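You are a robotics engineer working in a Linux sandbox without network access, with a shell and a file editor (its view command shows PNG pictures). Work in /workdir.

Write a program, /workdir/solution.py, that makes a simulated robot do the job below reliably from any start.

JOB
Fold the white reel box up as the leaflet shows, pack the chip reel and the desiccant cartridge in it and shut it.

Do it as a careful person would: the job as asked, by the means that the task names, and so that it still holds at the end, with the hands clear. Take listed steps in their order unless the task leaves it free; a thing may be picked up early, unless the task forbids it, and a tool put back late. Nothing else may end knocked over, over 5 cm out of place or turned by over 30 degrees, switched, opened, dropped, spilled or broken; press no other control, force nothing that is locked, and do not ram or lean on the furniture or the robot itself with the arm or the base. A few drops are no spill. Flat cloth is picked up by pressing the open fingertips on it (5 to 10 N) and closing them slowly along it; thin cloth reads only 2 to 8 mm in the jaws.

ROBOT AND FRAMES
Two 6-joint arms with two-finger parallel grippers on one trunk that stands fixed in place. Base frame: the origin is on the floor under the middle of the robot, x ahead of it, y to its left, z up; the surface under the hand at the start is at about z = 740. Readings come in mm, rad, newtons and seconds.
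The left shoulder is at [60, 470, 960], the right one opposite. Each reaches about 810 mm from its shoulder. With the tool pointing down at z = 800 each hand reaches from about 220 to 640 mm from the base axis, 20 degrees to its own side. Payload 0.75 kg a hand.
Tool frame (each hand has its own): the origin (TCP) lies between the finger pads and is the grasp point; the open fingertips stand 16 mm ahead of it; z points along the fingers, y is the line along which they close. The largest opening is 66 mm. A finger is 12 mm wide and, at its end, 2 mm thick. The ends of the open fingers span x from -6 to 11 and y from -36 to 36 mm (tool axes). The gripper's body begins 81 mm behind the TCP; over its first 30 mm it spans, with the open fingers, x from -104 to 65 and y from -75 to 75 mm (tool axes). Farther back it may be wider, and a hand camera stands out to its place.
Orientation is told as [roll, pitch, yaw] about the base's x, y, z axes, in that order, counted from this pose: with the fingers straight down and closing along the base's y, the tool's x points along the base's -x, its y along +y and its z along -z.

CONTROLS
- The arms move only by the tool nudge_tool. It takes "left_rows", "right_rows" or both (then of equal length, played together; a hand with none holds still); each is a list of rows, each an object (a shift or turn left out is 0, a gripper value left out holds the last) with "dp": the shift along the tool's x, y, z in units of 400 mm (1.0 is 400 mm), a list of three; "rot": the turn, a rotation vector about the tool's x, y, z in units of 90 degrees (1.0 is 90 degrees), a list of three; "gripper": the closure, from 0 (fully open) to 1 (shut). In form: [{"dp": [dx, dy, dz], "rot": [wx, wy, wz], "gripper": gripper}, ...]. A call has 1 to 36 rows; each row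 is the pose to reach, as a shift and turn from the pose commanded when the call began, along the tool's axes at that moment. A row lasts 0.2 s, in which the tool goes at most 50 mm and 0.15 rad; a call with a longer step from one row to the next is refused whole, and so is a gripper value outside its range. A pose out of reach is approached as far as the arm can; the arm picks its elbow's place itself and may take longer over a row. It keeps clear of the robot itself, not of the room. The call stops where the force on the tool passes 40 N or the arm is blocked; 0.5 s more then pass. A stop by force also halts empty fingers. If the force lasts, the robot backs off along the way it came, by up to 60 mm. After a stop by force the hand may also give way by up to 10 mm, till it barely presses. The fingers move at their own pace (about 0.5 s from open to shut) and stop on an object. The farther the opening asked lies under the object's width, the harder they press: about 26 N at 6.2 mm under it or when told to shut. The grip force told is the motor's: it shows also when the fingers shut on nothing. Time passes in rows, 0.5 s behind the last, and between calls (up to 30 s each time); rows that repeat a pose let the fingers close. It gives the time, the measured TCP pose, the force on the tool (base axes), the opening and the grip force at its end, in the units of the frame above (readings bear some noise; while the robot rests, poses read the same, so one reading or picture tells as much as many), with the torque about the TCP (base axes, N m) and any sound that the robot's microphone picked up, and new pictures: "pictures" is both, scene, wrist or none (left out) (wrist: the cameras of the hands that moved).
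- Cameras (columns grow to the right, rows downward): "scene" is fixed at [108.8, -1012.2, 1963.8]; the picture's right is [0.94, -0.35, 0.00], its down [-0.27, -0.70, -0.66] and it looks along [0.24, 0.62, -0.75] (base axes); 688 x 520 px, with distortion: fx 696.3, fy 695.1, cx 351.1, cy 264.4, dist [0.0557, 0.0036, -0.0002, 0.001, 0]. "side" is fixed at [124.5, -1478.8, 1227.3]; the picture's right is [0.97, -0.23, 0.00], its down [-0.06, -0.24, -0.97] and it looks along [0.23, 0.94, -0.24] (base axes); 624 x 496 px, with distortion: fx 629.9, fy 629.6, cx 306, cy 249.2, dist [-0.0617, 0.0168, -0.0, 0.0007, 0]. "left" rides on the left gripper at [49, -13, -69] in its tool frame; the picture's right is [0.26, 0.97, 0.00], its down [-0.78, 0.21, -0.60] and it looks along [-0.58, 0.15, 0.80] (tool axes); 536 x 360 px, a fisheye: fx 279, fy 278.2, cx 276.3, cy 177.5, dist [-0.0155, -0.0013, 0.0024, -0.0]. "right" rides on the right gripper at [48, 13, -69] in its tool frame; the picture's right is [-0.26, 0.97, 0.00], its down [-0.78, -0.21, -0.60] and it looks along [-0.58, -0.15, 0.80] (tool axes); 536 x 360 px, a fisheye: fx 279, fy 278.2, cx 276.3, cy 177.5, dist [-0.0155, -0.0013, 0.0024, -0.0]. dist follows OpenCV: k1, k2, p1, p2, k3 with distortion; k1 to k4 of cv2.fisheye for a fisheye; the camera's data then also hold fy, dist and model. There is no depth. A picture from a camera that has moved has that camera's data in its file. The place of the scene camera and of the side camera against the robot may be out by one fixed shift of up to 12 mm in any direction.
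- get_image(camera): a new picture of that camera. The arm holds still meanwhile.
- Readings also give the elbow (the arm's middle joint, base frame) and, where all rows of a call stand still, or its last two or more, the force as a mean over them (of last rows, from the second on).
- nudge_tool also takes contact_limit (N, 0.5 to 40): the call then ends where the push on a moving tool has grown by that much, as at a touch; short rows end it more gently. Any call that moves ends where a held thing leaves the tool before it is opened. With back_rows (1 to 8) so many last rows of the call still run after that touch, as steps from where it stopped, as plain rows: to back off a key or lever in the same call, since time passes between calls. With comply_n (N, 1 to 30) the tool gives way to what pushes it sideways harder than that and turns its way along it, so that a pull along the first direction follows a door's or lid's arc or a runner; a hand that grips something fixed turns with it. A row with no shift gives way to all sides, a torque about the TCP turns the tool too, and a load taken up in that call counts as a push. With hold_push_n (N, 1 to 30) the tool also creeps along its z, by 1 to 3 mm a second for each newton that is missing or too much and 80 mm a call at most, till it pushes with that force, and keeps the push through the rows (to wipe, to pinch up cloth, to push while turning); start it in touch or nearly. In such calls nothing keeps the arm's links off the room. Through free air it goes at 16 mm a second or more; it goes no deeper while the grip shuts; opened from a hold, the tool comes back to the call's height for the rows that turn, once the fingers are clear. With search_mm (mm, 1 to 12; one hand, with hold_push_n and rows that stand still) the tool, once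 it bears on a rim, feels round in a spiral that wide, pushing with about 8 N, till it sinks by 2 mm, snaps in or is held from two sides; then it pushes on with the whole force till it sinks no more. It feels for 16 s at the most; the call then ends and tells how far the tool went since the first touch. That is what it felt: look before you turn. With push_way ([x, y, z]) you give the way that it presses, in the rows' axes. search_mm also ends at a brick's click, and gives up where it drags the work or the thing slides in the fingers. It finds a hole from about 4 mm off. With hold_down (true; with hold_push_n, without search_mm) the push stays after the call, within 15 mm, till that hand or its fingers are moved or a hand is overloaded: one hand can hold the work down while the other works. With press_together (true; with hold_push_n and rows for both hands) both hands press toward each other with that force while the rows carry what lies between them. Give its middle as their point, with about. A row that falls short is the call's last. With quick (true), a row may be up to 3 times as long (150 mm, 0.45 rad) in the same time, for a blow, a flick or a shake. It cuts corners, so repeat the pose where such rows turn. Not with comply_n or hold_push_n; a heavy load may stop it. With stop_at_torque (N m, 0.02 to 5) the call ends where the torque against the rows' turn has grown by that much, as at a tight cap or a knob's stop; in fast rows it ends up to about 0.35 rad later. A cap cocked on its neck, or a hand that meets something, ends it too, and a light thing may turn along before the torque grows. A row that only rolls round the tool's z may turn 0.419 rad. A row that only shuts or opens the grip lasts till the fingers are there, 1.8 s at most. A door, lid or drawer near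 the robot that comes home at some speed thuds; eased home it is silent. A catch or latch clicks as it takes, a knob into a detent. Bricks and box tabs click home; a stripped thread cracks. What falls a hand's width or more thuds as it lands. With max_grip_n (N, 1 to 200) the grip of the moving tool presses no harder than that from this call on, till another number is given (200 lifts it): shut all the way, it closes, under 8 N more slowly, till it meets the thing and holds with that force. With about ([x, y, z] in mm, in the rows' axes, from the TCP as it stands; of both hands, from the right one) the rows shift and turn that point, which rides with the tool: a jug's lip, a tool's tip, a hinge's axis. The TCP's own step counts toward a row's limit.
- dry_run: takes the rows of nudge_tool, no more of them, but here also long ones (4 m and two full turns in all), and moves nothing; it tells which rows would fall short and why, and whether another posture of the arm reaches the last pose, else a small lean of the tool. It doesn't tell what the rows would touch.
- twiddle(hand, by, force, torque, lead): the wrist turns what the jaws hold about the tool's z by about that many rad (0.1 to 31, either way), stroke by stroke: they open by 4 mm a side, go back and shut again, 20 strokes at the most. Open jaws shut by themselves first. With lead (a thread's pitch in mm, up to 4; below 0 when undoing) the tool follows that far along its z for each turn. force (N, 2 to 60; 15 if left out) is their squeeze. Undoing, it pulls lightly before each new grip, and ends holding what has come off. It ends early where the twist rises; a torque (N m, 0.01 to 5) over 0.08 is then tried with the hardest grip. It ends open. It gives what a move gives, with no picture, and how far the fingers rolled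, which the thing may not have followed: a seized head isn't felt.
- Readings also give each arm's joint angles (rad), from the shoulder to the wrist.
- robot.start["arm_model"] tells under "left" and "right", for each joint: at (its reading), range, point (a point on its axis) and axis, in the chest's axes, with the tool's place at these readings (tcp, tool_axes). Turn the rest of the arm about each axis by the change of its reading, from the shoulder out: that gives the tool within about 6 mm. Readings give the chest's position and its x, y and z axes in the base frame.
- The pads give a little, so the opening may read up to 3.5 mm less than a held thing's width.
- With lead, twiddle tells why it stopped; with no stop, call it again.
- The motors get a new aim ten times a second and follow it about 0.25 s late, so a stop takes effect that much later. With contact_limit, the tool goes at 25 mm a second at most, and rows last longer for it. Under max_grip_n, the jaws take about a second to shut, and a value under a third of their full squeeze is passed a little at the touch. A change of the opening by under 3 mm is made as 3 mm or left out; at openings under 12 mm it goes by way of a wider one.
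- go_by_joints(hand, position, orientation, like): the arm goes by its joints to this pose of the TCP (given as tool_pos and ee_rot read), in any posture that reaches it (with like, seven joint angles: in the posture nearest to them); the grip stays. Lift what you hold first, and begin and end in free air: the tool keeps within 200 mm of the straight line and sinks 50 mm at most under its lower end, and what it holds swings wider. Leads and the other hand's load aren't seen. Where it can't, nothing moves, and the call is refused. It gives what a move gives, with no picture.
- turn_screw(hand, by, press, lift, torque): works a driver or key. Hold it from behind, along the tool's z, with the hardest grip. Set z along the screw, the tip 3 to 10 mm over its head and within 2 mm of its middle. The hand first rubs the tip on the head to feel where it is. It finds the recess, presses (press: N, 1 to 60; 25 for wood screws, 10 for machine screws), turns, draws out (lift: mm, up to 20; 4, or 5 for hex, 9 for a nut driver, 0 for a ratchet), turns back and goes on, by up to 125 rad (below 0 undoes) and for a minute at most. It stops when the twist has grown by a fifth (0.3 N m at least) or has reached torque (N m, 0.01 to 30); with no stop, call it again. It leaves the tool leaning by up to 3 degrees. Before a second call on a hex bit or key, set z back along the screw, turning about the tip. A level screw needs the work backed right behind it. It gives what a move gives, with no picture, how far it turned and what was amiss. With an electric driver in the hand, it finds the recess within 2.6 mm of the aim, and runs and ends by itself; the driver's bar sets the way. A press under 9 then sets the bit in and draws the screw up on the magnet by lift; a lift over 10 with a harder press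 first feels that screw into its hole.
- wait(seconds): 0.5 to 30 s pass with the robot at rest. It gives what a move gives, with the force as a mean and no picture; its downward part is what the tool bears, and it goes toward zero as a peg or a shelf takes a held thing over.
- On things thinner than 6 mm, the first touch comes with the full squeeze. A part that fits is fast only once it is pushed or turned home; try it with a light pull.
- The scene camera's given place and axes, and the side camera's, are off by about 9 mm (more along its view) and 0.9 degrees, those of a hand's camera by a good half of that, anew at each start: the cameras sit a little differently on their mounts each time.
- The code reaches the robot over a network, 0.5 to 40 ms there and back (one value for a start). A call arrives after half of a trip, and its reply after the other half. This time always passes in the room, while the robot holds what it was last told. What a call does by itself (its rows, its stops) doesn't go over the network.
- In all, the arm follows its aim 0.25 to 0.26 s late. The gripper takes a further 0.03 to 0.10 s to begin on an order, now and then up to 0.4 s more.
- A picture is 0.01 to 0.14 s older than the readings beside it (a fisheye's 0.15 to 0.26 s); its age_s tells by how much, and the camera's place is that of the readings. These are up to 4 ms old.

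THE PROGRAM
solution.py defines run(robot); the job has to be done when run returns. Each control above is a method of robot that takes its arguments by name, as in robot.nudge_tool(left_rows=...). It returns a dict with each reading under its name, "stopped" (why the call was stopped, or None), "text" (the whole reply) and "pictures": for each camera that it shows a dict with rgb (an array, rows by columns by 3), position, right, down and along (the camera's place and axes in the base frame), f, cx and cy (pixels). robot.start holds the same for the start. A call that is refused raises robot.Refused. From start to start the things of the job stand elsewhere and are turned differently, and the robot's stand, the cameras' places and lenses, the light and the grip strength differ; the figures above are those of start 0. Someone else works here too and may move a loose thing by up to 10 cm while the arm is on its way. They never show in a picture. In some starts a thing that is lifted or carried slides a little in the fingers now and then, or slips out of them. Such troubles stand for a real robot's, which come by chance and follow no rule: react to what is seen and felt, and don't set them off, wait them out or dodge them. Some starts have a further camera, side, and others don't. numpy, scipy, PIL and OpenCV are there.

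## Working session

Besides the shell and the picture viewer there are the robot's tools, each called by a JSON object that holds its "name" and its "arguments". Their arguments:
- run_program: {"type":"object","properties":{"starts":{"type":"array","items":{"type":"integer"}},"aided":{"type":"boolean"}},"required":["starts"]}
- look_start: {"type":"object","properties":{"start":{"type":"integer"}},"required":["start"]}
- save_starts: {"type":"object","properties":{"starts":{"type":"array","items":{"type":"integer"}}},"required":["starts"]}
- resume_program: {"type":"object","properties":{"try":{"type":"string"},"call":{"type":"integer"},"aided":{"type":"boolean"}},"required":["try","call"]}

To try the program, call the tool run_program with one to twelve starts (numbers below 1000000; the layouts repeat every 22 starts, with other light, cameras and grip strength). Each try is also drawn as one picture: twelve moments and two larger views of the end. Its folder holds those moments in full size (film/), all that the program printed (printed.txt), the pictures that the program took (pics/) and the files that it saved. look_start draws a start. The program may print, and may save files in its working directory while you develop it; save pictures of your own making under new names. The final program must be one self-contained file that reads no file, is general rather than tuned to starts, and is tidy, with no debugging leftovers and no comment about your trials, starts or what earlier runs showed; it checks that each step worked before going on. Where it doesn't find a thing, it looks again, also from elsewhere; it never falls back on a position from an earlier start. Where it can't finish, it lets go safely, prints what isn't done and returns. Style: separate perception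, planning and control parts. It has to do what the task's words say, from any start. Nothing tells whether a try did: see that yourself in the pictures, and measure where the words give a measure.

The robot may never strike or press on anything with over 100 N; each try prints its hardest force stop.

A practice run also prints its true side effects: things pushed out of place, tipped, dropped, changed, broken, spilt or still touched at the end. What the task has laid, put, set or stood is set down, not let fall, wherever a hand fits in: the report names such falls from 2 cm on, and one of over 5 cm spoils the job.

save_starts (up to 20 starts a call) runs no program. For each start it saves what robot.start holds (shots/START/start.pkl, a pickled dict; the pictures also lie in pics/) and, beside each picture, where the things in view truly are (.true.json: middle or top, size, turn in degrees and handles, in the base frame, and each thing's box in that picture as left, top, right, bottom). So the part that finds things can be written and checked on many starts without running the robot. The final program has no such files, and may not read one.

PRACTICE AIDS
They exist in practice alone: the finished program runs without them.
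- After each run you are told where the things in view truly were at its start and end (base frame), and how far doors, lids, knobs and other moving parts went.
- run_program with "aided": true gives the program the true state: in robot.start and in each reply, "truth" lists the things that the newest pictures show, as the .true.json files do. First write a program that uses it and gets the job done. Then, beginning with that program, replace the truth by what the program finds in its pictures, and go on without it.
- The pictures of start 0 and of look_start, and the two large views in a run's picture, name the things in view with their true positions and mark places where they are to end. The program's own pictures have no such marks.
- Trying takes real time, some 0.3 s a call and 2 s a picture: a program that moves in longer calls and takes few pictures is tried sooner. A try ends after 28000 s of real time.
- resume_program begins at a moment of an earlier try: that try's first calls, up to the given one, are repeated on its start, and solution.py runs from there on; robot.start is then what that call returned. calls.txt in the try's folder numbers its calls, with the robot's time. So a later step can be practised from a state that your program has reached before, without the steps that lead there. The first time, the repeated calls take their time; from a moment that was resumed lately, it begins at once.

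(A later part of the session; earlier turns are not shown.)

{"name": "resume_program", "arguments": {"try": "025_start17", "call": 24, "aided": true}}

```text
start 17: the program ran to its end; ended at 189 s after 61 calls; force stops 1, the hardest at 40 N; side effects: none; picture: runs/037_start17/film.png
truly, at the start (base frame, mm): white reel box middle [413.0, 61.0, 741.0], turned -21.0 degrees; chip reel middle [626.0, -257.0, 835.0], turned 32.0 degrees; white reel box inside top [414.0, 63.0, 743.0], turned -21.0 degrees; desiccant cartridge middle [373.0, 518.0, 748.0], turned 145.0 degrees; white reel box left back ear middle [339.0, 236.0, 741.0], turned to 0.0 degrees (shut 90.0, open 0.0); white reel box back wall middle [462.0, 189.0, 741.0], turned to -0.0 degrees (shut 90.0, open 0.0); white reel box left side middle [290.0, 108.0, 741.0], turned to 0.0 degrees (shut 90.0, open 0.0); white reel box left lid wing middle [396.0, 360.0, 741.0], turned to 0.0 degrees (shut 90.0, open 0.0); white reel box lid middle [509.0, 312.0, 741.0], turned to 0.0 degrees (shut 90.0, open 0.0); white reel box right back ear middle [585.0, 142.0, 741.0], turned to 0.0 degrees (shut 90.0, open 0.0); white reel box right side middle [537.0, 14.0, 741.0], turned to 0.0 degrees (shut 90.0, open 0.0); white reel box left front ear middle [241.0, -20.0, 741.0], turned to -0.0 degrees (shut 90.0, open 0.0); white reel box right lid wing middle [625.0, 272.0, 741.0], turned to 0.0 degrees (shut 90.0, open 0.0); white reel box front wall middle [364.0, -67.0, 741.0], turned to -0.0 degrees (shut 90.0, open 0.0); white reel box lid flap middle [555.0, 432.0, 741.0], turned to 0.0 degrees (shut 90.0, open 0.0); white reel box wall top middle [354.0, -94.0, 741.0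], turned to -0.0 degrees (shut 90.0, open 0.0)
truly, at the end (base frame, mm): white reel box middle [364.0, 81.0, 741.0], turned -30.0 degrees; chip reel middle [626.0, -257.0, 835.0], turned 32.0 degrees; white reel box inside top [365.0, 83.0, 743.0], turned -30.0 degrees; desiccant cartridge middle [373.0, 518.0, 748.0], turned 145.0 degrees; white reel box left lid wing middle [393.0, 379.0, 742.0], turned to 1.1 degrees (shut 90.0, open 0.0); white reel box left back ear middle [317.0, 265.0, 742.0], turned to 0.6 degrees (shut 90.0, open 0.0); white reel box lid middle [497.0, 315.0, 742.0], turned to -0.0 degrees (shut 90.0, open 0.0); white reel box back wall middle [432.0, 200.0, 742.0], turned to 0.0 degrees (shut 90.0, open 0.0); white reel box left side middle [249.0, 147.0, 742.0], turned to 0.0 degrees (shut 90.0, open 0.0); white reel box right front ear middle [406.0, -88.0, 773.0], turned to 51.7 degrees (shut 90.0, open 0.0); white reel box lid flap middle [560.0, 426.0, 742.0], turned to 0.0 degrees (shut 90.0, open 0.0); white reel box inner wall middle [268.0, -88.0, 742.0], turned to 0.0 degrees (shut 90.0, open 0.0); white reel box wall top middle [282.0, -63.0, 742.0], turned to -0.0 degrees (shut 90.0, open 0.0); white reel box right back ear middle [545.0, 136.0, 752.0], turned to 0.1 degrees (shut 90.0, open 0.0); white reel box right lid wing middle [605.0, 258.0, 742.0], turned to 1.3 degrees (shut 90.0, open 0.0); reel holder middle [624.0, -258.0, 761.0], turned -58.0 degrees
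truly, parts that move: white reel box left back ear turns from 90 (shut) to 0 (open) degrees: 0 at the start, 0 to 0.6 on the way, 0.6 at the end; white reel box back wall turns from 90 (shut) to 0 (open) degrees: -0 at the start, -0.1 to 9.8 on the way, 0 at the end; white reel box left side turns from 90 (shut) to 0 (open) degrees: 0 at the start, -0.1 to 10.2 on the way, 0 at the end; white reel box left lid wing turns from 90 (shut) to 0 (open) degrees: 0 at the start, 0 to 1.1 on the way, 1.1 at the end; white reel box lid turns from 90 (shut) to 0 (open) degrees: 0 at the start, 0 to 0.1 on the way, -0 at the end; white reel box right back ear turns from 90 (shut) to 0 (open) degrees: 0 at the start, 0 to 0.1 on the way, 0.1 at the end; white reel box right side turns from 90 (shut) to 0 (open) degrees: 0 at the start, 0 to 50.8 on the way, 24.1 at the end; white reel box left front ear turns from 90 (shut) to 0 (open) degrees: -0 at the start, -0.1 to -0 on the way, -0.1 at the end
roll [411 60 y-21 side+=8.1? side-=1.0] n38
   0.80 left nside- a0 f1 s-12 | (-1,-1,1)-0/-0 | (7,1,1)-0/-0 | (0,-0,-1)-0/-0 | (-1,-2,1)31/10 t32 | (2,-1,1)2/1 t2
fold [368 81 y-28 side+=24.5? front ear+=0.8] n50
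   0.71 right nside+ a-85 f1 s24 l14 | <short by 5> | (1,-8,-5)51/1 | (5,-6,-1)50/1 | (4,-10,-14)46/1 | (5,-0,-0)24/1
MARK one 50 t 103.6
tilt [368 81 y-28 side-=-0.0 side+=24.5?] n62
   0.76 right nside+ a-70 f-1 s15 | (0,1,-2)-0/24 | (-3,0,-2)-0/24 | (1,-1,-0)-0/24
fold [368 81 y-28 side-=-0.0 front ear-=-0.1?] n73
   0.36 left nside- a40 f1 s-12 l8 | <short by 12> | (-61,2,-22)0/-0 | (0,0,0)-0/-0 | (2,-2,5)-0/-0
MARK sides 73 t 160.9
sweep_ear [364 81 y-30 front ear+=51.7 side+=24.1?] n84
   0.89 right nfront ear+ h0 l0 r180 | (5,0,0)52/24 | (0,2,1)52/24
sweep_ear [364 81 y-30 front ear-=-0.1? side-=0.0] n85
   -inf None None
begin:1435 < sweep_ear:1519 < do:1653 < trial:1659 <run_path>.Unreachable: no way to reach the box with both hands
```

```bash
cd /workdir; ls; ls src dev; wc -l src/*.py dev/*.py; ls runs | tail -8
```

```text
__pycache__
dev
pics
runs
shots
solution.py
src
start0
v
dev:
an10.py
an11.py
an12.py
an13.py
an3.py
an4.py
an5.py
an6.py
an7.py
an8.py
an9.py
base.py
e1.py
e10.py
e11.py
e12.py
e13.py
e14.py
e15.py
e16.py
e2.py
e3.py
e4.py
e5.py
e6.py
e7.py
e8.py
e9.py
ears.py
f1.py
fake.py
feas.py
geo1.py
hook.py
lay.py
lib.py
mk
mk.sh
mkr.sh
model.py
mot.py
p0.py
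pre.py
sheet.py
shim.py
sides.py
steps.py
t.py
t1.py
tv.py
vis0.py
w1.py
w2.py
w3.py
w4.py
w5.py
w6.py
w7.py
x1.py

src:
a_geom.py
b_vision.py
e_plan.py
e_plan2.py
e_plan3.py
f_control.py
g_job.py
   279 src/a_geom.py
   391 src/b_vision.py
   208 src/e_plan.py
   183 src/e_plan2.py
   147 src/e_plan3.py
   184 src/f_control.py
   139 src/g_job.py
    12 dev/an10.py
     5 dev/an11.py
     8 dev/an12.py
     8 dev/an13.py
    22 dev/an3.py
    17 dev/an4.py
    12 dev/an5.py
    14 dev/an6.py
    53 dev/an7.py
    35 dev/an8.py
    29 dev/an9.py
    71 dev/base.py
    18 dev/e1.py
    21 dev/e10.py
    21 dev/e11.py
    29 dev/e12.py
    21 dev/e13.py
    19 dev/e14.py
    31 dev/e15.py
    23 dev/e16.py
    27 dev/e2.py
    18 dev/e3.py
    35 dev/e4.py
    35 dev/e5.py
    36 dev/e6.py
    27 dev/e7.py
    24 dev/e8.py
    16 dev/e9.py
    14 dev/ears.py
    11 dev/f1.py
    37 dev/fake.py
    11 dev/feas.py
    26 dev/geo1.py
    40 dev/hook.py
     7 dev/lay.py
    22 dev/lib.py
    68 dev/model.py
   137 dev/mot.py
    32 dev/p0.py
    20 dev/pre.py
    10 dev/sheet.py
    62 dev/shim.py
    30 dev/sides.py
    13 dev/steps.py
    12 dev/t.py
    11 dev/t1.py
    12 dev/tv.py
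    76 dev/vis0.py
    31 dev/w1.py
    18 dev/w2.py
    22 dev/w3.py
    33 dev/w4.py
    29 dev/w5.py
    19 dev/w6.py
    25 dev/w7.py
     8 dev/x1.py
  3054 total
030_start17
031_start17
032_start17
033_start17
034_start17
035_start17
036_start17
037_start17
```

```bash
cd /workdir; cat src/a_geom.py src/f_control.py src/g_job.py
```

```text
"""Fold the reel box, pack the chip reel and the desiccant cartridge, and shut it.

Lengths are in mm and forces in N; angles are in rad, except hinge angles and hand attitudes (degrees).
The box frame has its origin on the table under the middle of the base, u across the box and v toward the lid.
"""
import copy
import re
from contextlib import suppress
from dataclasses import dataclass, field, replace
from functools import partial
from itertools import product

import cv2
import numpy as np
from scipy.spatial.transform import Rotation

# ======================================================================================================
# Geometry
# ======================================================================================================

TABLE = 740.
EX, EY, EZ = np.eye(3)
HAND_DOWN = np.diag([-1., 1., -1.])


class Failure(Exception):
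    """A step could not be done."""


class Unreachable(Failure):
    """A pose is out of reach or too near to something."""


def vec(*values):
    return np.array(values, float)


def unit(v):
    v = np.asarray(v, float)
    return v / (np.linalg.norm(v, axis=-1, keepdims=True) + 1e-12)


def rot(v):
    return cv2.Rodrigues(np.asarray(v, float))[0]


def rotvec(R):
    return Rotation.from_matrix(R).as_rotvec()


def turn(axis, degrees):
    return rot(np.asarray(axis, float) * np.radians(degrees))


def polar(radius, degrees):
    return radius * np.cos(np.radians(degrees)), radius * np.sin(np.radians(degrees))


def wrap(angle):
    return (angle + np.pi) % (2 * np.pi) - np.pi


def twist(axis, point):
    """Angular and linear velocity of a unit turn about an axis through a point."""
    return np.r_[axis, np.cross(point, axis)]


def slide(axis):
    return np.r_[0., 0., 0., axis]


def hand_axes(along, closing):
    """Tool axes with the fingers pointing along one direction and closing as nearly as may be along another."""
    z = unit(along)
    y = unit(closing - z * (z @ closing))
    return np.stack([np.cross(y, z), y, z], 1)


def inside(outline, points):
    a = np.asarray(outline, float)
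    b = np.roll(a, -1, 0)
    x, y = points[..., 0, None], points[..., 1, None]
    crossing = a[:, 0] + (y - a[:, 1]) * (b[:, 0] - a[:, 0]) / (b[:, 1] - a[:, 1] + 1e-9)
    return (((a[:, 1] > y) != (b[:, 1] > y)) & (x < crossing)).sum(-1) % 2 == 1


# ======================================================================================================
# Models: the arms
# ======================================================================================================

HANDS = ('left', 'right')
SHOULDER = {'left': vec(60, 470, 960), 'right': vec(60, -470, 960)}
UPPER_ARM, FOREARM, WRIST, ELBOW_OFFSET = 305.94, 300., 199.75, 0.1974
LOWEST, HIGHEST = vec(-3, -1.5, .42, -3.04, .2, -3.04), vec(3, 1.21, 2.9, 3.04, 2.18, 3.04)
OPEN = 66.
TIP_X, TIP_Z, TIP_HALF_WIDTH = 3.5, 16., 5.2


def other(hand):
    return HANDS[hand == 'left']


def fingertip(finger=0, gap=OPEN, corner=0):
    """The end of a finger (-1 or 1 along the tool's y; 0 for shut jaws) in tool axes."""
    return vec(TIP_X + corner * TIP_HALF_WIDTH, finger * gap / 2, TIP_Z)


def _about(i, j, angle):
    R = np.zeros(np.shape(angle) + (3, 3))
    R[..., i, i] = R[..., j, j] = np.cos(angle)
    R[..., j, i], R[..., i, j], R[..., 3 - i - j, 3 - i - j] = np.sin(angle), -np.sin(angle), 1
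    return R


about_y, about_z = partial(_about, 2, 0), partial(_about, 0, 1)


class Posture:
    """Forward kinematics of one or many sets of joints: waist, shoulder, elbow, forearm roll, wrist pitch and roll."""

    def __init__(self, hand, q):
        q = np.moveaxis(q, -1, 0)
        self.waist = about_z(q[0])
        self.forearm = self.waist @ about_y(q[1] + q[2])
        self.rolled = self.forearm @ about_z(q[3])
        self.R = self.rolled @ about_y(q[4]) @ about_z(q[5])
        self.shoulder = SHOULDER[hand]
        self.elbow = self.shoulder + UPPER_ARM * (self.waist @ about_y(q[1] + ELBOW_OFFSET))[..., 2]
        self.wrist = self.elbow + FOREARM * self.forearm[..., 2]
        self.p = self.wrist + WRIST * self.R[..., 2]

    def joint_lines(self):
        """The axis of each joint, and a point on it."""
        return (np.array([EZ, self.waist[:, 1], self.waist[:, 1], self.forearm[:, 2], self.rolled[:, 1], self.R[:, 2]]),
                np.array([self.shoulder, self.shoulder, self.elbow, self.wrist, self.wrist, self.wrist]))

    def jacobian(self, point):
        """Velocity of a point of the hand for each joint."""
        axes, origins = self.joint_lines()
        return np.cross(axes, point - origins)


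def joint_margin(q):
    return np.minimum(q - LOWEST, HIGHEST - q).min(-1)


def inverse(hand, p, R):
    """Joint angles for poses of the TCP, and their margin to the limits (negative: out of reach)."""
    x, y, z = np.moveaxis(p - WRIST * R[..., 2] - SHOULDER[hand], -1, 0)
    cosine = (x * x + y * y + z * z - UPPER_ARM ** 2 - FOREARM ** 2) / (2 * UPPER_ARM * FOREARM)
    waist, bend = np.arctan2(y, x), np.arccos(np.clip(cosine, -1, 1))
    upper = np.arctan2(np.hypot(x, y), z) - np.arctan2(FOREARM * np.sin(bend), UPPER_ARM + FOREARM * np.cos(bend))
    M = np.swapaxes(about_z(waist) @ about_y(upper + bend), -1, -2) @ R
    q = np.stack([waist, upper - ELBOW_OFFSET, bend + ELBOW_OFFSET, np.arctan2(M[..., 1, 2], M[..., 0, 2]),
                  np.arccos(np.clip(M[..., 2, 2], -1, 1)), np.arctan2(M[..., 2, 1], -M[..., 2, 0])], -1)
    return q, joint_margin(q) - 3 * np.maximum(cosine - 1, 0)


class Kinematics:
    """An arm with its errors: six joint offsets, a shift of its foot and two tilts of it."""
    USUAL = vec(0, 0, 0, 0, 0, 0, 0, 0, 4.5, 0, 0)
    SPREAD = vec(.015, .02, .02, .035, .025, .035, 3, 3, 3, .005, .005)

    def __init__(self, hand, errors):
        self.hand, self.offsets = hand, errors[:6]
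        self.tilt = rot([errors[9], errors[10], 0])
        self.shift = SHOULDER[hand] - self.tilt @ SHOULDER[hand] + errors[6:9]

    def pose(self, q):
        posture = Posture(self.hand, q + self.offsets)
        return posture.p @ self.tilt.T + self.shift, self.tilt @ posture.R

    def joints(self, p, R):
        q, margin = inverse(self.hand, (p - self.shift) @ self.tilt, self.tilt.T @ R)
        return q - self.offsets, np.where(margin < -.2, margin, joint_margin(q - self.offsets))

    def twists(self, q):
        """How each error moves the hand."""
        posture = Posture(self.hand, q + self.offsets)
        return np.array([twist(a, o) for a, o in zip(*posture.joint_lines())]
                        + [slide(a) for a in np.eye(3)] + [twist(a, posture.shoulder) for a in (EX, EY)])


# ======================================================================================================
# Models: the box
# ======================================================================================================

CARD = 3.
SIDE_U, EAR_V, WALL_V, WALL, LID_V, FLAP_V, WING_U = 106.5, 108.2, 111.6, 51.6, 162.5, 375.6, 102.


def _mirror(outline):
    return [(-u, v) for u, v in outline][::-1]


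def _symmetric(half):
    return half + _mirror(half)


_SIDE = [(SIDE_U, -EAR_V), (158.1, -EAR_V), (158.1, EAR_V), (SIDE_U, EAR_V)]
_BACK_EAR = [(109.5, EAR_V), (156.3, EAR_V), (156.3, 147.5), (146.3, 166.5), (109.5, 166.5)]
_FRONT_EAR = [(109.5, -169.5), (146.3, -169.5), (156.3, -150.5), (156.3, -EAR_V), (109.5, -EAR_V)]
_WING = [(WING_U, 167), (113, 171.5), (124, 181.5), (136, 197), (145.5, 215), (145.5, 352), (WING_U, 369)]
_INNER = [(43, -221), (45, -224), (73, -224), (75, -221), (102, -221), (104, -169.2)]

# name: parent, a point on the crease, direction away from the crease, outline; all on the flat blank
PANELS = {
    'base': (None, None, None, _symmetric([(SIDE_U, -WALL_V), (SIDE_U, WALL_V)])),
    'side+': ('base', (SIDE_U, 0), (1, 0), _SIDE),
    'side-': ('base', (-SIDE_U, 0), (-1, 0), _mirror(_SIDE)),
    'back ear+': ('side+', (0, EAR_V), (0, 1), _BACK_EAR),
    'back ear-': ('side-', (0, EAR_V), (0, 1), _mirror(_BACK_EAR)),
    'front ear+': ('side+', (0, -EAR_V), (0, -1), _FRONT_EAR),
    'front ear-': ('side-', (0, -EAR_V), (0, -1), _mirror(_FRONT_EAR)),
    'front': ('base', (0, -WALL_V), (0, -1), _symmetric([(108, -162.7), (108, -WALL_V)])),
    'top': ('front', (0, -162.7), (0, -1), _symmetric([(104.3, -169.2), (104.3, -162.7)])),
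    'inner': ('top', (0, -169.2), (0, -1), _symmetric(_INNER)),
    'back': ('base', (0, WALL_V), (0, 1), _symmetric([(108, WALL_V), (108, LID_V)])),
    'lid': ('back', (0, LID_V), (0, 1), _symmetric([(WING_U, LID_V), (WING_U, FLAP_V)])),
    'wing+': ('lid', (WING_U, 0), (1, 0), _WING),
    'wing-': ('lid', (-WING_U, 0), (-1, 0), _mirror(_WING)),
    'flap': ('lid', (0, FLAP_V), (0, 1), _symmetric([(99, FLAP_V), (86, 418.5)])),
}
NAMES = list(PANELS)
HINGES = NAMES[1:]


def _lineage(name):
    return [name] + _lineage(PANELS[name][0]) if name else []


CARRIES = np.array([[hinge in _lineage(name) for hinge in HINGES] for name in NAMES])


def sided(name, sign):
    return name + ('+' if sign > 0 else '-')


class Box:
    """The box at one place, with its hinges at given angles."""

    def __init__(self, x, y, yaw, angles=None):
        self.origin, self.yaw, self.R = vec(x, y, TABLE), yaw, about_z(yaw)
        self.angles = {name: 0. for name in HINGES} | (angles or {})
        self.frames, self.hinges = {'base': (self.R, self.origin)}, {}
        for name in HINGES:
            parent, point, out, _ = PANELS[name]
            R, t = self.frames[parent]
            axis, centre = vec(out[1], -out[0], 0), vec(*point, CARD / 2)
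            folded = R @ turn(axis, self.angles[name])
            self.frames[name] = (folded, t + (R - folded) @ centre)
            self.hinges[name] = (R @ axis, t + R @ centre)

    def folded(self, angles):
        return Box(*self.origin[:2], self.yaw, self.angles | angles)

    def placed(self, x, y, yaw):
        return Box(x, y, yaw, self.angles)

    @property
    def site(self):
        return vec(*self.origin[:2], self.yaw)

    def at(self, u, v, z=0., panel='base'):
        R, t = self.frames[panel]
        return t + R @ vec(u, v, z)

    def way(self, u, v, z=0.):
        return self.R @ vec(u, v, z)

    def local(self, points):
        return (points - self.origin) @ self.R

    def place(self, points, panels):
        """Where points of the flat blank are now."""
        R, t = (np.array([self.frames[name][i] for name in NAMES])[panels] for i in (0, 1))
        return np.einsum('nij,nj->ni', R, points) + t


# ======================================================================================================
# Control: soft joints with friction, driven through nudge_tool
# ======================================================================================================

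STIFFNESS = vec(95, 265, 227, 35, 37, 20) * 1000


def sag_and_slack(q):
    """How far gravity and friction keep each joint from its command."""
    upper, fore = np.sin(q[1] + ELBOW_OFFSET), np.sin(q[1] + q[2])
    return (vec(0, .0035 + .017 * upper + .006 * fore, .001 + .007 * fore, 0, .001, 0),
            vec(.0022, .0075 + .0105 * max(upper, 0), .0068, .001, .0038, .0005))


class Stopped(Failure):
    """The robot ended a move early."""


class Arm:
    """What one arm was last told, and which way the friction in each of its joints stands."""

    def __init__(self, hand):
        self.hand, self.gap, self.rub, self.bias = hand, OPEN, np.zeros(6), np.zeros(6)
        self.aim = self.q = self.command = None

    def lead(self, q, force=np.zeros(3), tip=np.zeros(3)):
        """The joint command that brings the arm to q and lets it push there."""
        posture, (sag, slack) = Posture(self.hand, q), sag_and_slack(q)
        self.rub, self.q = np.clip(self.rub + (q - self.q) / .002, -1, 1), q
        push = posture.jacobian(posture.p + posture.R @ tip) @ force / STIFFNESS
        return np.clip(q - sag + slack * self.rub + push + self.bias, LOWEST - .08, HIGHEST)


class Rig:
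    """Moves the hands to poses in the frame of the estimate, and takes pictures."""

    def __init__(self, robot, estimate):
        self.robot, self.estimate, self.reading = robot, estimate, robot.start
        self.arms, self.mounts, self.clicks = {hand: Arm(hand) for hand in HANDS}, {}, 0
        for hand in HANDS:
            self._resume(hand)

    def read_pose(self, hand, reading=None):
        reading = reading or self.reading
        return vec(*reading[hand + '_tool_pos']), Rotation.from_euler('xyz', reading[hand + '_ee_rot']).as_matrix() @ HAND_DOWN

    def joints(self, hand):
        return inverse(hand, *self.read_pose(hand))[0]

    def width(self, hand):
        return self.reading[hand + '_gripper_width']

    def aim(self, hand):
        return self.arms[hand].aim

    def actual(self, hand):
        """The last aim, moved to where the hand has got to."""
        aim, (p, R) = self.aim(hand), self.estimate.kinematics(hand).pose(self.joints(hand))
        return aim.but(point=p + R @ aim.tip, R=R)

    def _resume(self, hand):
        """Take the present pose as the commanded one, as the robot does after a stop."""
        arm = self.arms[hand]
        arm.q = arm.command = self.joints(hand)
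        arm.bias = np.zeros(6)
        arm.aim = Aim(*self.estimate.kinematics(hand).pose(arm.q), np.zeros(3), arm.gap).by(arm.aim.tip if arm.aim else fingertip())

    def synchronise(self, hand, rise=0.):
        """Command a pose outright, so that later rows count from a known one."""
        arm, (p, R) = self.arms[hand], self.read_pose(hand)
        arm.q = self.joints(hand)
        arm.command = arm.lead(inverse(hand, p + rise * EZ, R)[0])
        self._command(hand)
        arm.aim = Aim(*self.estimate.kinematics(hand).pose(arm.q), np.zeros(3), arm.gap).by(arm.aim.tip)

    def _command(self, hand):
        goal = Posture(hand, self.arms[hand].command)
        angles = Rotation.from_matrix(goal.R @ HAND_DOWN).as_euler('xyz')
        self.reading = self.robot.go_by_joints(hand=hand, position=goal.p.tolist(), orientation=angles.tolist())

    def move(self, hand, *aims, **options):
        self.move_both({hand: aims}, **options)

    def move_both(self, paths, **options):
        commands = {}
        for hand, aims in paths.items():
            arm, kinematics, rows = self.arms[hand], self.estimate.kinematics(hand), rows_between(self.aim(hand), aims)
            joints, margins = kinematics.joints(*stacked(rows)[:2])
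            if margins.min() < -.06 or abs(np.diff([arm.q, *joints], axis=0)).max() > 1.2:
                raise Unreachable(f'the {hand} hand cannot reach')
            commands[hand] = list(zip(joints, rows))
        for hand, aims in paths.items():
            arm = self.arms[hand]
            commands[hand] = [(arm.lead(q, row.force, row.tip), row.gap) for q, row in commands[hand]]
            arm.aim = aims[-1].but()
        self._play(commands, options)

    def push(self, hand, force, way):
        """Push from where the hand has got to, with the joints ready to move along a way."""
        arm, aim = self.arms[hand], self.actual(hand)
        arm.q, arm.aim = self.estimate.kinematics(hand).joints(aim.tcp - 3 * way, aim.R)[0], aim
        self.move(hand, aim.but(force=force))

    def insist(self, hand, gain=1.):
        """Add what each joint lags behind to the commands that follow, until the hand lets up."""
        arm = self.arms[hand]
        arm.bias = arm.bias + gain * np.clip(arm.q - self.joints(hand), -.035, .035)

    def let_up(self, hand):
        self.arms[hand].bias = np.zeros(6)

    def lag(self, hand):
        return self.aim(hand).point - self.actual(hand).point

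    def travel(self, hand, postures, goal):
        """Follow joint angles through free air to an aim."""
        arm = self.arms[hand]
        self.let_up(hand)
        commands = [(arm.lead(q), goal.gap) for q in postures + postures[-1:] * goal.hold]
        arm.aim = goal.free()
        if commands:
            self._play({hand: commands}, {})
        if np.linalg.norm(self.lag(hand)) > 8:
            self._command(hand)

    def _play(self, commands, options):
        steps = {hand: [] for hand in commands}
        last = {hand: self.arms[hand].command for hand in commands}
        for i in range(max(len(rows) for rows in commands.values())):
            wanted = {hand: rows[min(i, len(rows) - 1)] for hand, rows in commands.items()}
            ends = [(Posture(hand, last[hand]), Posture(hand, q)) for hand, (q, _) in wanted.items()]
            parts = 1 + int(max(max(np.linalg.norm(a.p - b.p) / 46, np.linalg.norm(rotvec(a.R.T @ b.R)) / .14) for a, b in ends))
            for hand, (q, gap) in wanted.items():
                steps[hand] += [(between, gap) for between in np.linspace(last[hand], q, parts + 1)[1:]]
                last[hand] = q
        for first in range(0, len(steps[hand]), 36):
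            rows = {hand + '_rows': self._rows(self.arms[hand], part[first:first + 36]) for hand, part in steps.items()}
            self.reading = self.robot.nudge_tool(**rows, **options)
            self.clicks += self.reading['text'].count('click')
            stop = self.reading['stopped']
            if stop and 'held thing' in stop:
                row = re.search(r'row (\d+)', stop)
                return self._play_on(steps, first + (int(row[1]) if row else 36), options)
            if stop:
                for hand in HANDS:
                    self._resume(hand)
                raise Stopped(stop)

    def _play_on(self, steps, done, options):
        """The robot also stops where card merely slides out from between the fingers: play the remaining rows."""
        rest = {}
        for hand, arm in self.arms.items():
            rest[hand] = steps[hand][min(done, len(steps[hand])) - 1:] if hand in steps else [(arm.command, arm.gap)]
            arm.command, arm.gap = self.joints(hand), rest[hand][0][1]
        self._play(rest, options)

    @staticmethod
    def _rows(arm, steps):
        origin, rows = Posture(arm.hand, arm.command), []
        for q, gap in steps:
            posture = Posture(arm.hand, q)
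            rows.append({'dp': ((posture.p - origin.p) @ origin.R / 400).tolist(),
                         'rot': (rotvec(origin.R.T @ posture.R) / (np.pi / 2)).tolist()})
            if abs(gap - arm.gap) >= 3 or gap != arm.gap and gap in (0, OPEN):
                rows[-1]['gripper'], arm.gap = float(np.clip(1 - gap / OPEN, 0, 1)), gap
            arm.command = q
        return rows

    def shot(self, source, reading=None):
        """A new picture (or that of a reading) for the estimate."""
        if reading is None:
            reading = self.robot.get_image(camera=source)
        camera = Camera(reading['pictures'][source])
        if source not in HANDS:
            return Shot(source, camera)
        p, R = self.read_pose(source)
        mount, share = self.mounts.get(source, (None, 0))
        if share < .93 and self.width(source) > OPEN - 1:
            fitted = fit_mount(camera.moved(R.T, -R.T @ p), self.width(source))
            mount, share = self.mounts[source] = fitted if fitted[1] >= share else (mount, share)
        camera.p, camera.R = mount.p, mount.R
        return Shot(source, camera, self.joints(source))


# ======================================================================================================
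# Control: skills that all steps share
# ======================================================================================================

class Worker:
    """Both hands, what is known of the table, and moves that keep clear of it all."""

    def __init__(self, robot):
        self.estimate, self.things = Estimate(), {}
        self.rig, self.planner = Rig(robot, self.estimate), Planner(self.estimate, self.things)

    @property
    def box(self):
        return self.estimate.box()

    def go(self, hand, aim):
        """Take a clear way through the air."""
        second = other(hand)
        balls = arm_balls(self.estimate.kinematics(second), self.rig.joints(second), self.rig.aim(second).gap)
        room = self.planner.room(hand, self.box, balls)
        goal, margin = room.kinematics.joints(aim.tcp, aim.R)
        if margin < -.03:
            raise Unreachable(f'the {hand} hand cannot reach')
        self.rig.travel(hand, room.way(self.rig.arms[hand].q, goal, max(aim.gap, self.rig.aim(hand).gap)), aim)

    def look(self, source):
        return self.estimate.update(self.rig.shot(source))

    def withdraw(self, *hands):
        for hand in hands or HANDS:
            side = 1 if hand == 'left' else -1
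            self.go(hand, Aim(vec(330, side * 340, 1060), attitude(-side * 25, 10)))

    def lift_off(self, *hands, height=35.):
        for hand in hands:
            self.rig.let_up(hand)
        self.rig.move_both({hand: [self.rig.aim(hand).free().shifted(height * EZ)] for hand in hands})

    def begin(self, ways, brace=0., force=15.):
        """Choose a way, pin the box, and bring the other hand to its start; gives that hand, the way and its path."""
        plan = self.planner.plan(self.box, ways, force)
        if plan.ease < -.1:
            raise Unreachable('no way to reach the box with both hands')
        (hover,), press = plan.pin
        self.go(other(plan.hand), hover)
        self.go(plan.hand, plan.way.path(self.box)[0][0].but(hold=1))
        self.rig.move(other(plan.hand), *press, press[-1].but(force=press[-1].force + brace))
        self.locate(plan.hand)
        return plan.hand, plan.way, plan.way.path(self.box)[1:]

    def end(self, hand):
        self.lift_off(other(hand))
        self.withdraw()

    def locate(self, hand):
        self.estimate.loosen_place(2, .012)
        return self.look(hand)

    def meet_edge(self, hand, edge):
        """Slide a fingertip along the table until it bears on an edge; gives how far that is from the plan."""
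        way, table = unit(edge.force), self.rig.actual(hand).point[2]
        last, extra = self.rig.actual(hand).point, 0.
        for _ in range(6):
            self.rig.push(hand, edge.force + extra * way - (3 - extra / 2) * EZ, way)
            point = self.rig.actual(hand).point
            beyond, moved, last = (point - edge.point) @ way, (point - last) @ way, point
            if beyond > 6 or point[2] > table + 2.2:
                raise Failure('the fingertip went over the edge')
            if moved < .8:
                if beyond > -2 or extra > 3:
                    break
                extra += 2
        return way * beyond + EZ * (point - edge.point)[2]

    def drag(self, site):
        """Slide the box over the table with both hands."""
        ease, paths = self.planner.drag(self.box, site)
        if ease < -.3:
            raise Unreachable('no way to slide the box')
        presses = {hand: press_path(path[0].point, path[0].R, 8, path[0].gap) for hand, path in paths.items()}
        for hand in HANDS:
            self.go(hand, presses[hand][0][0])
        self.rig.move_both({hand: presses[hand][1] for hand in HANDS})
        pace = max(np.linalg.norm(path[1].point - path[0].point) for path in paths.values())
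        for hand, path in paths.items():
            moves = [(a, b, b.point - a.point) for a, b in zip(path, path[1:])]
            paths[hand] = [b.but(force=b.force + 3.5 * move / max(np.linalg.norm(move), 3), pace=14 * np.linalg.norm(move) / pace + 1e-3)
                           for a, b, move in moves] + [path[-1]]
        self.rig.move_both(paths)
        self.estimate.expect_place(*site, 10, .05)
        self.lift_off(*HANDS, height=70)

    def roll(self, name):
        hand, _, (approach, (edge,), lift, back) = self.begin(roll_ways(name), -3.5 * self.box.way(*PANELS[name][2]))
        self.rig.move(hand, *approach)
        shift = self.meet_edge(hand, edge)
        self.rig.move(hand, *(aim.shifted(shift) for aim in lift))
        self.rig.move(hand, *(aim.shifted(shift) for aim in back))
        self.estimate.expect_angle(name, 10, 4)
        self.end(hand)

    def tilt(self, name):
        hand, _, stages = self.begin(tilt_ways(name), force=12)
        for stage in stages:
            self.rig.move(hand, *stage)
        self.estimate.expect_angle(name, 10, 4)
        self.end(hand)

    def fold(self, name, final):
        hand, way, (approach, *strokes, leave) = self.begin(fold_ways(name, final), 3 * self.box.way(*PANELS[name][2]))
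        crease = Crease.of(self.box, name, way['along'])
        self.rig.move(hand, *approach, *strokes[0])
        with suppress(Stopped):
            for stroke in strokes[1:]:
                self.rig.insist(hand, .7)
                self.rig.move(hand, *stroke)
            for _ in range(2):
                if crease.angle(self.rig.actual(hand).point, 2) < final - 3:
                    self.rig.insist(hand, .8)
                    self.rig.move(hand, strokes[-1][-1].but(hold=1))
        self.rig.let_up(hand)
        self.rig.move(hand, *leave)
        self.estimate.expect_angle(name, final - 66, 8)
        self.end(hand)

    def sweep_ear(self, name):
        hand, _, stages = self.begin(ear_ways(name), force=10)
        for stage in stages:
            self.rig.move(hand, *stage)
        self.estimate.expect_angle(name, 84, 8)
        self.end(hand)

    def work_front(self, path):
        hand, _, stages = self.begin(front_ways(path), 2 * self.box.way(0, -1))
        for stage in stages:
            self.rig.move(hand, *stage)
        self.end(hand)
```

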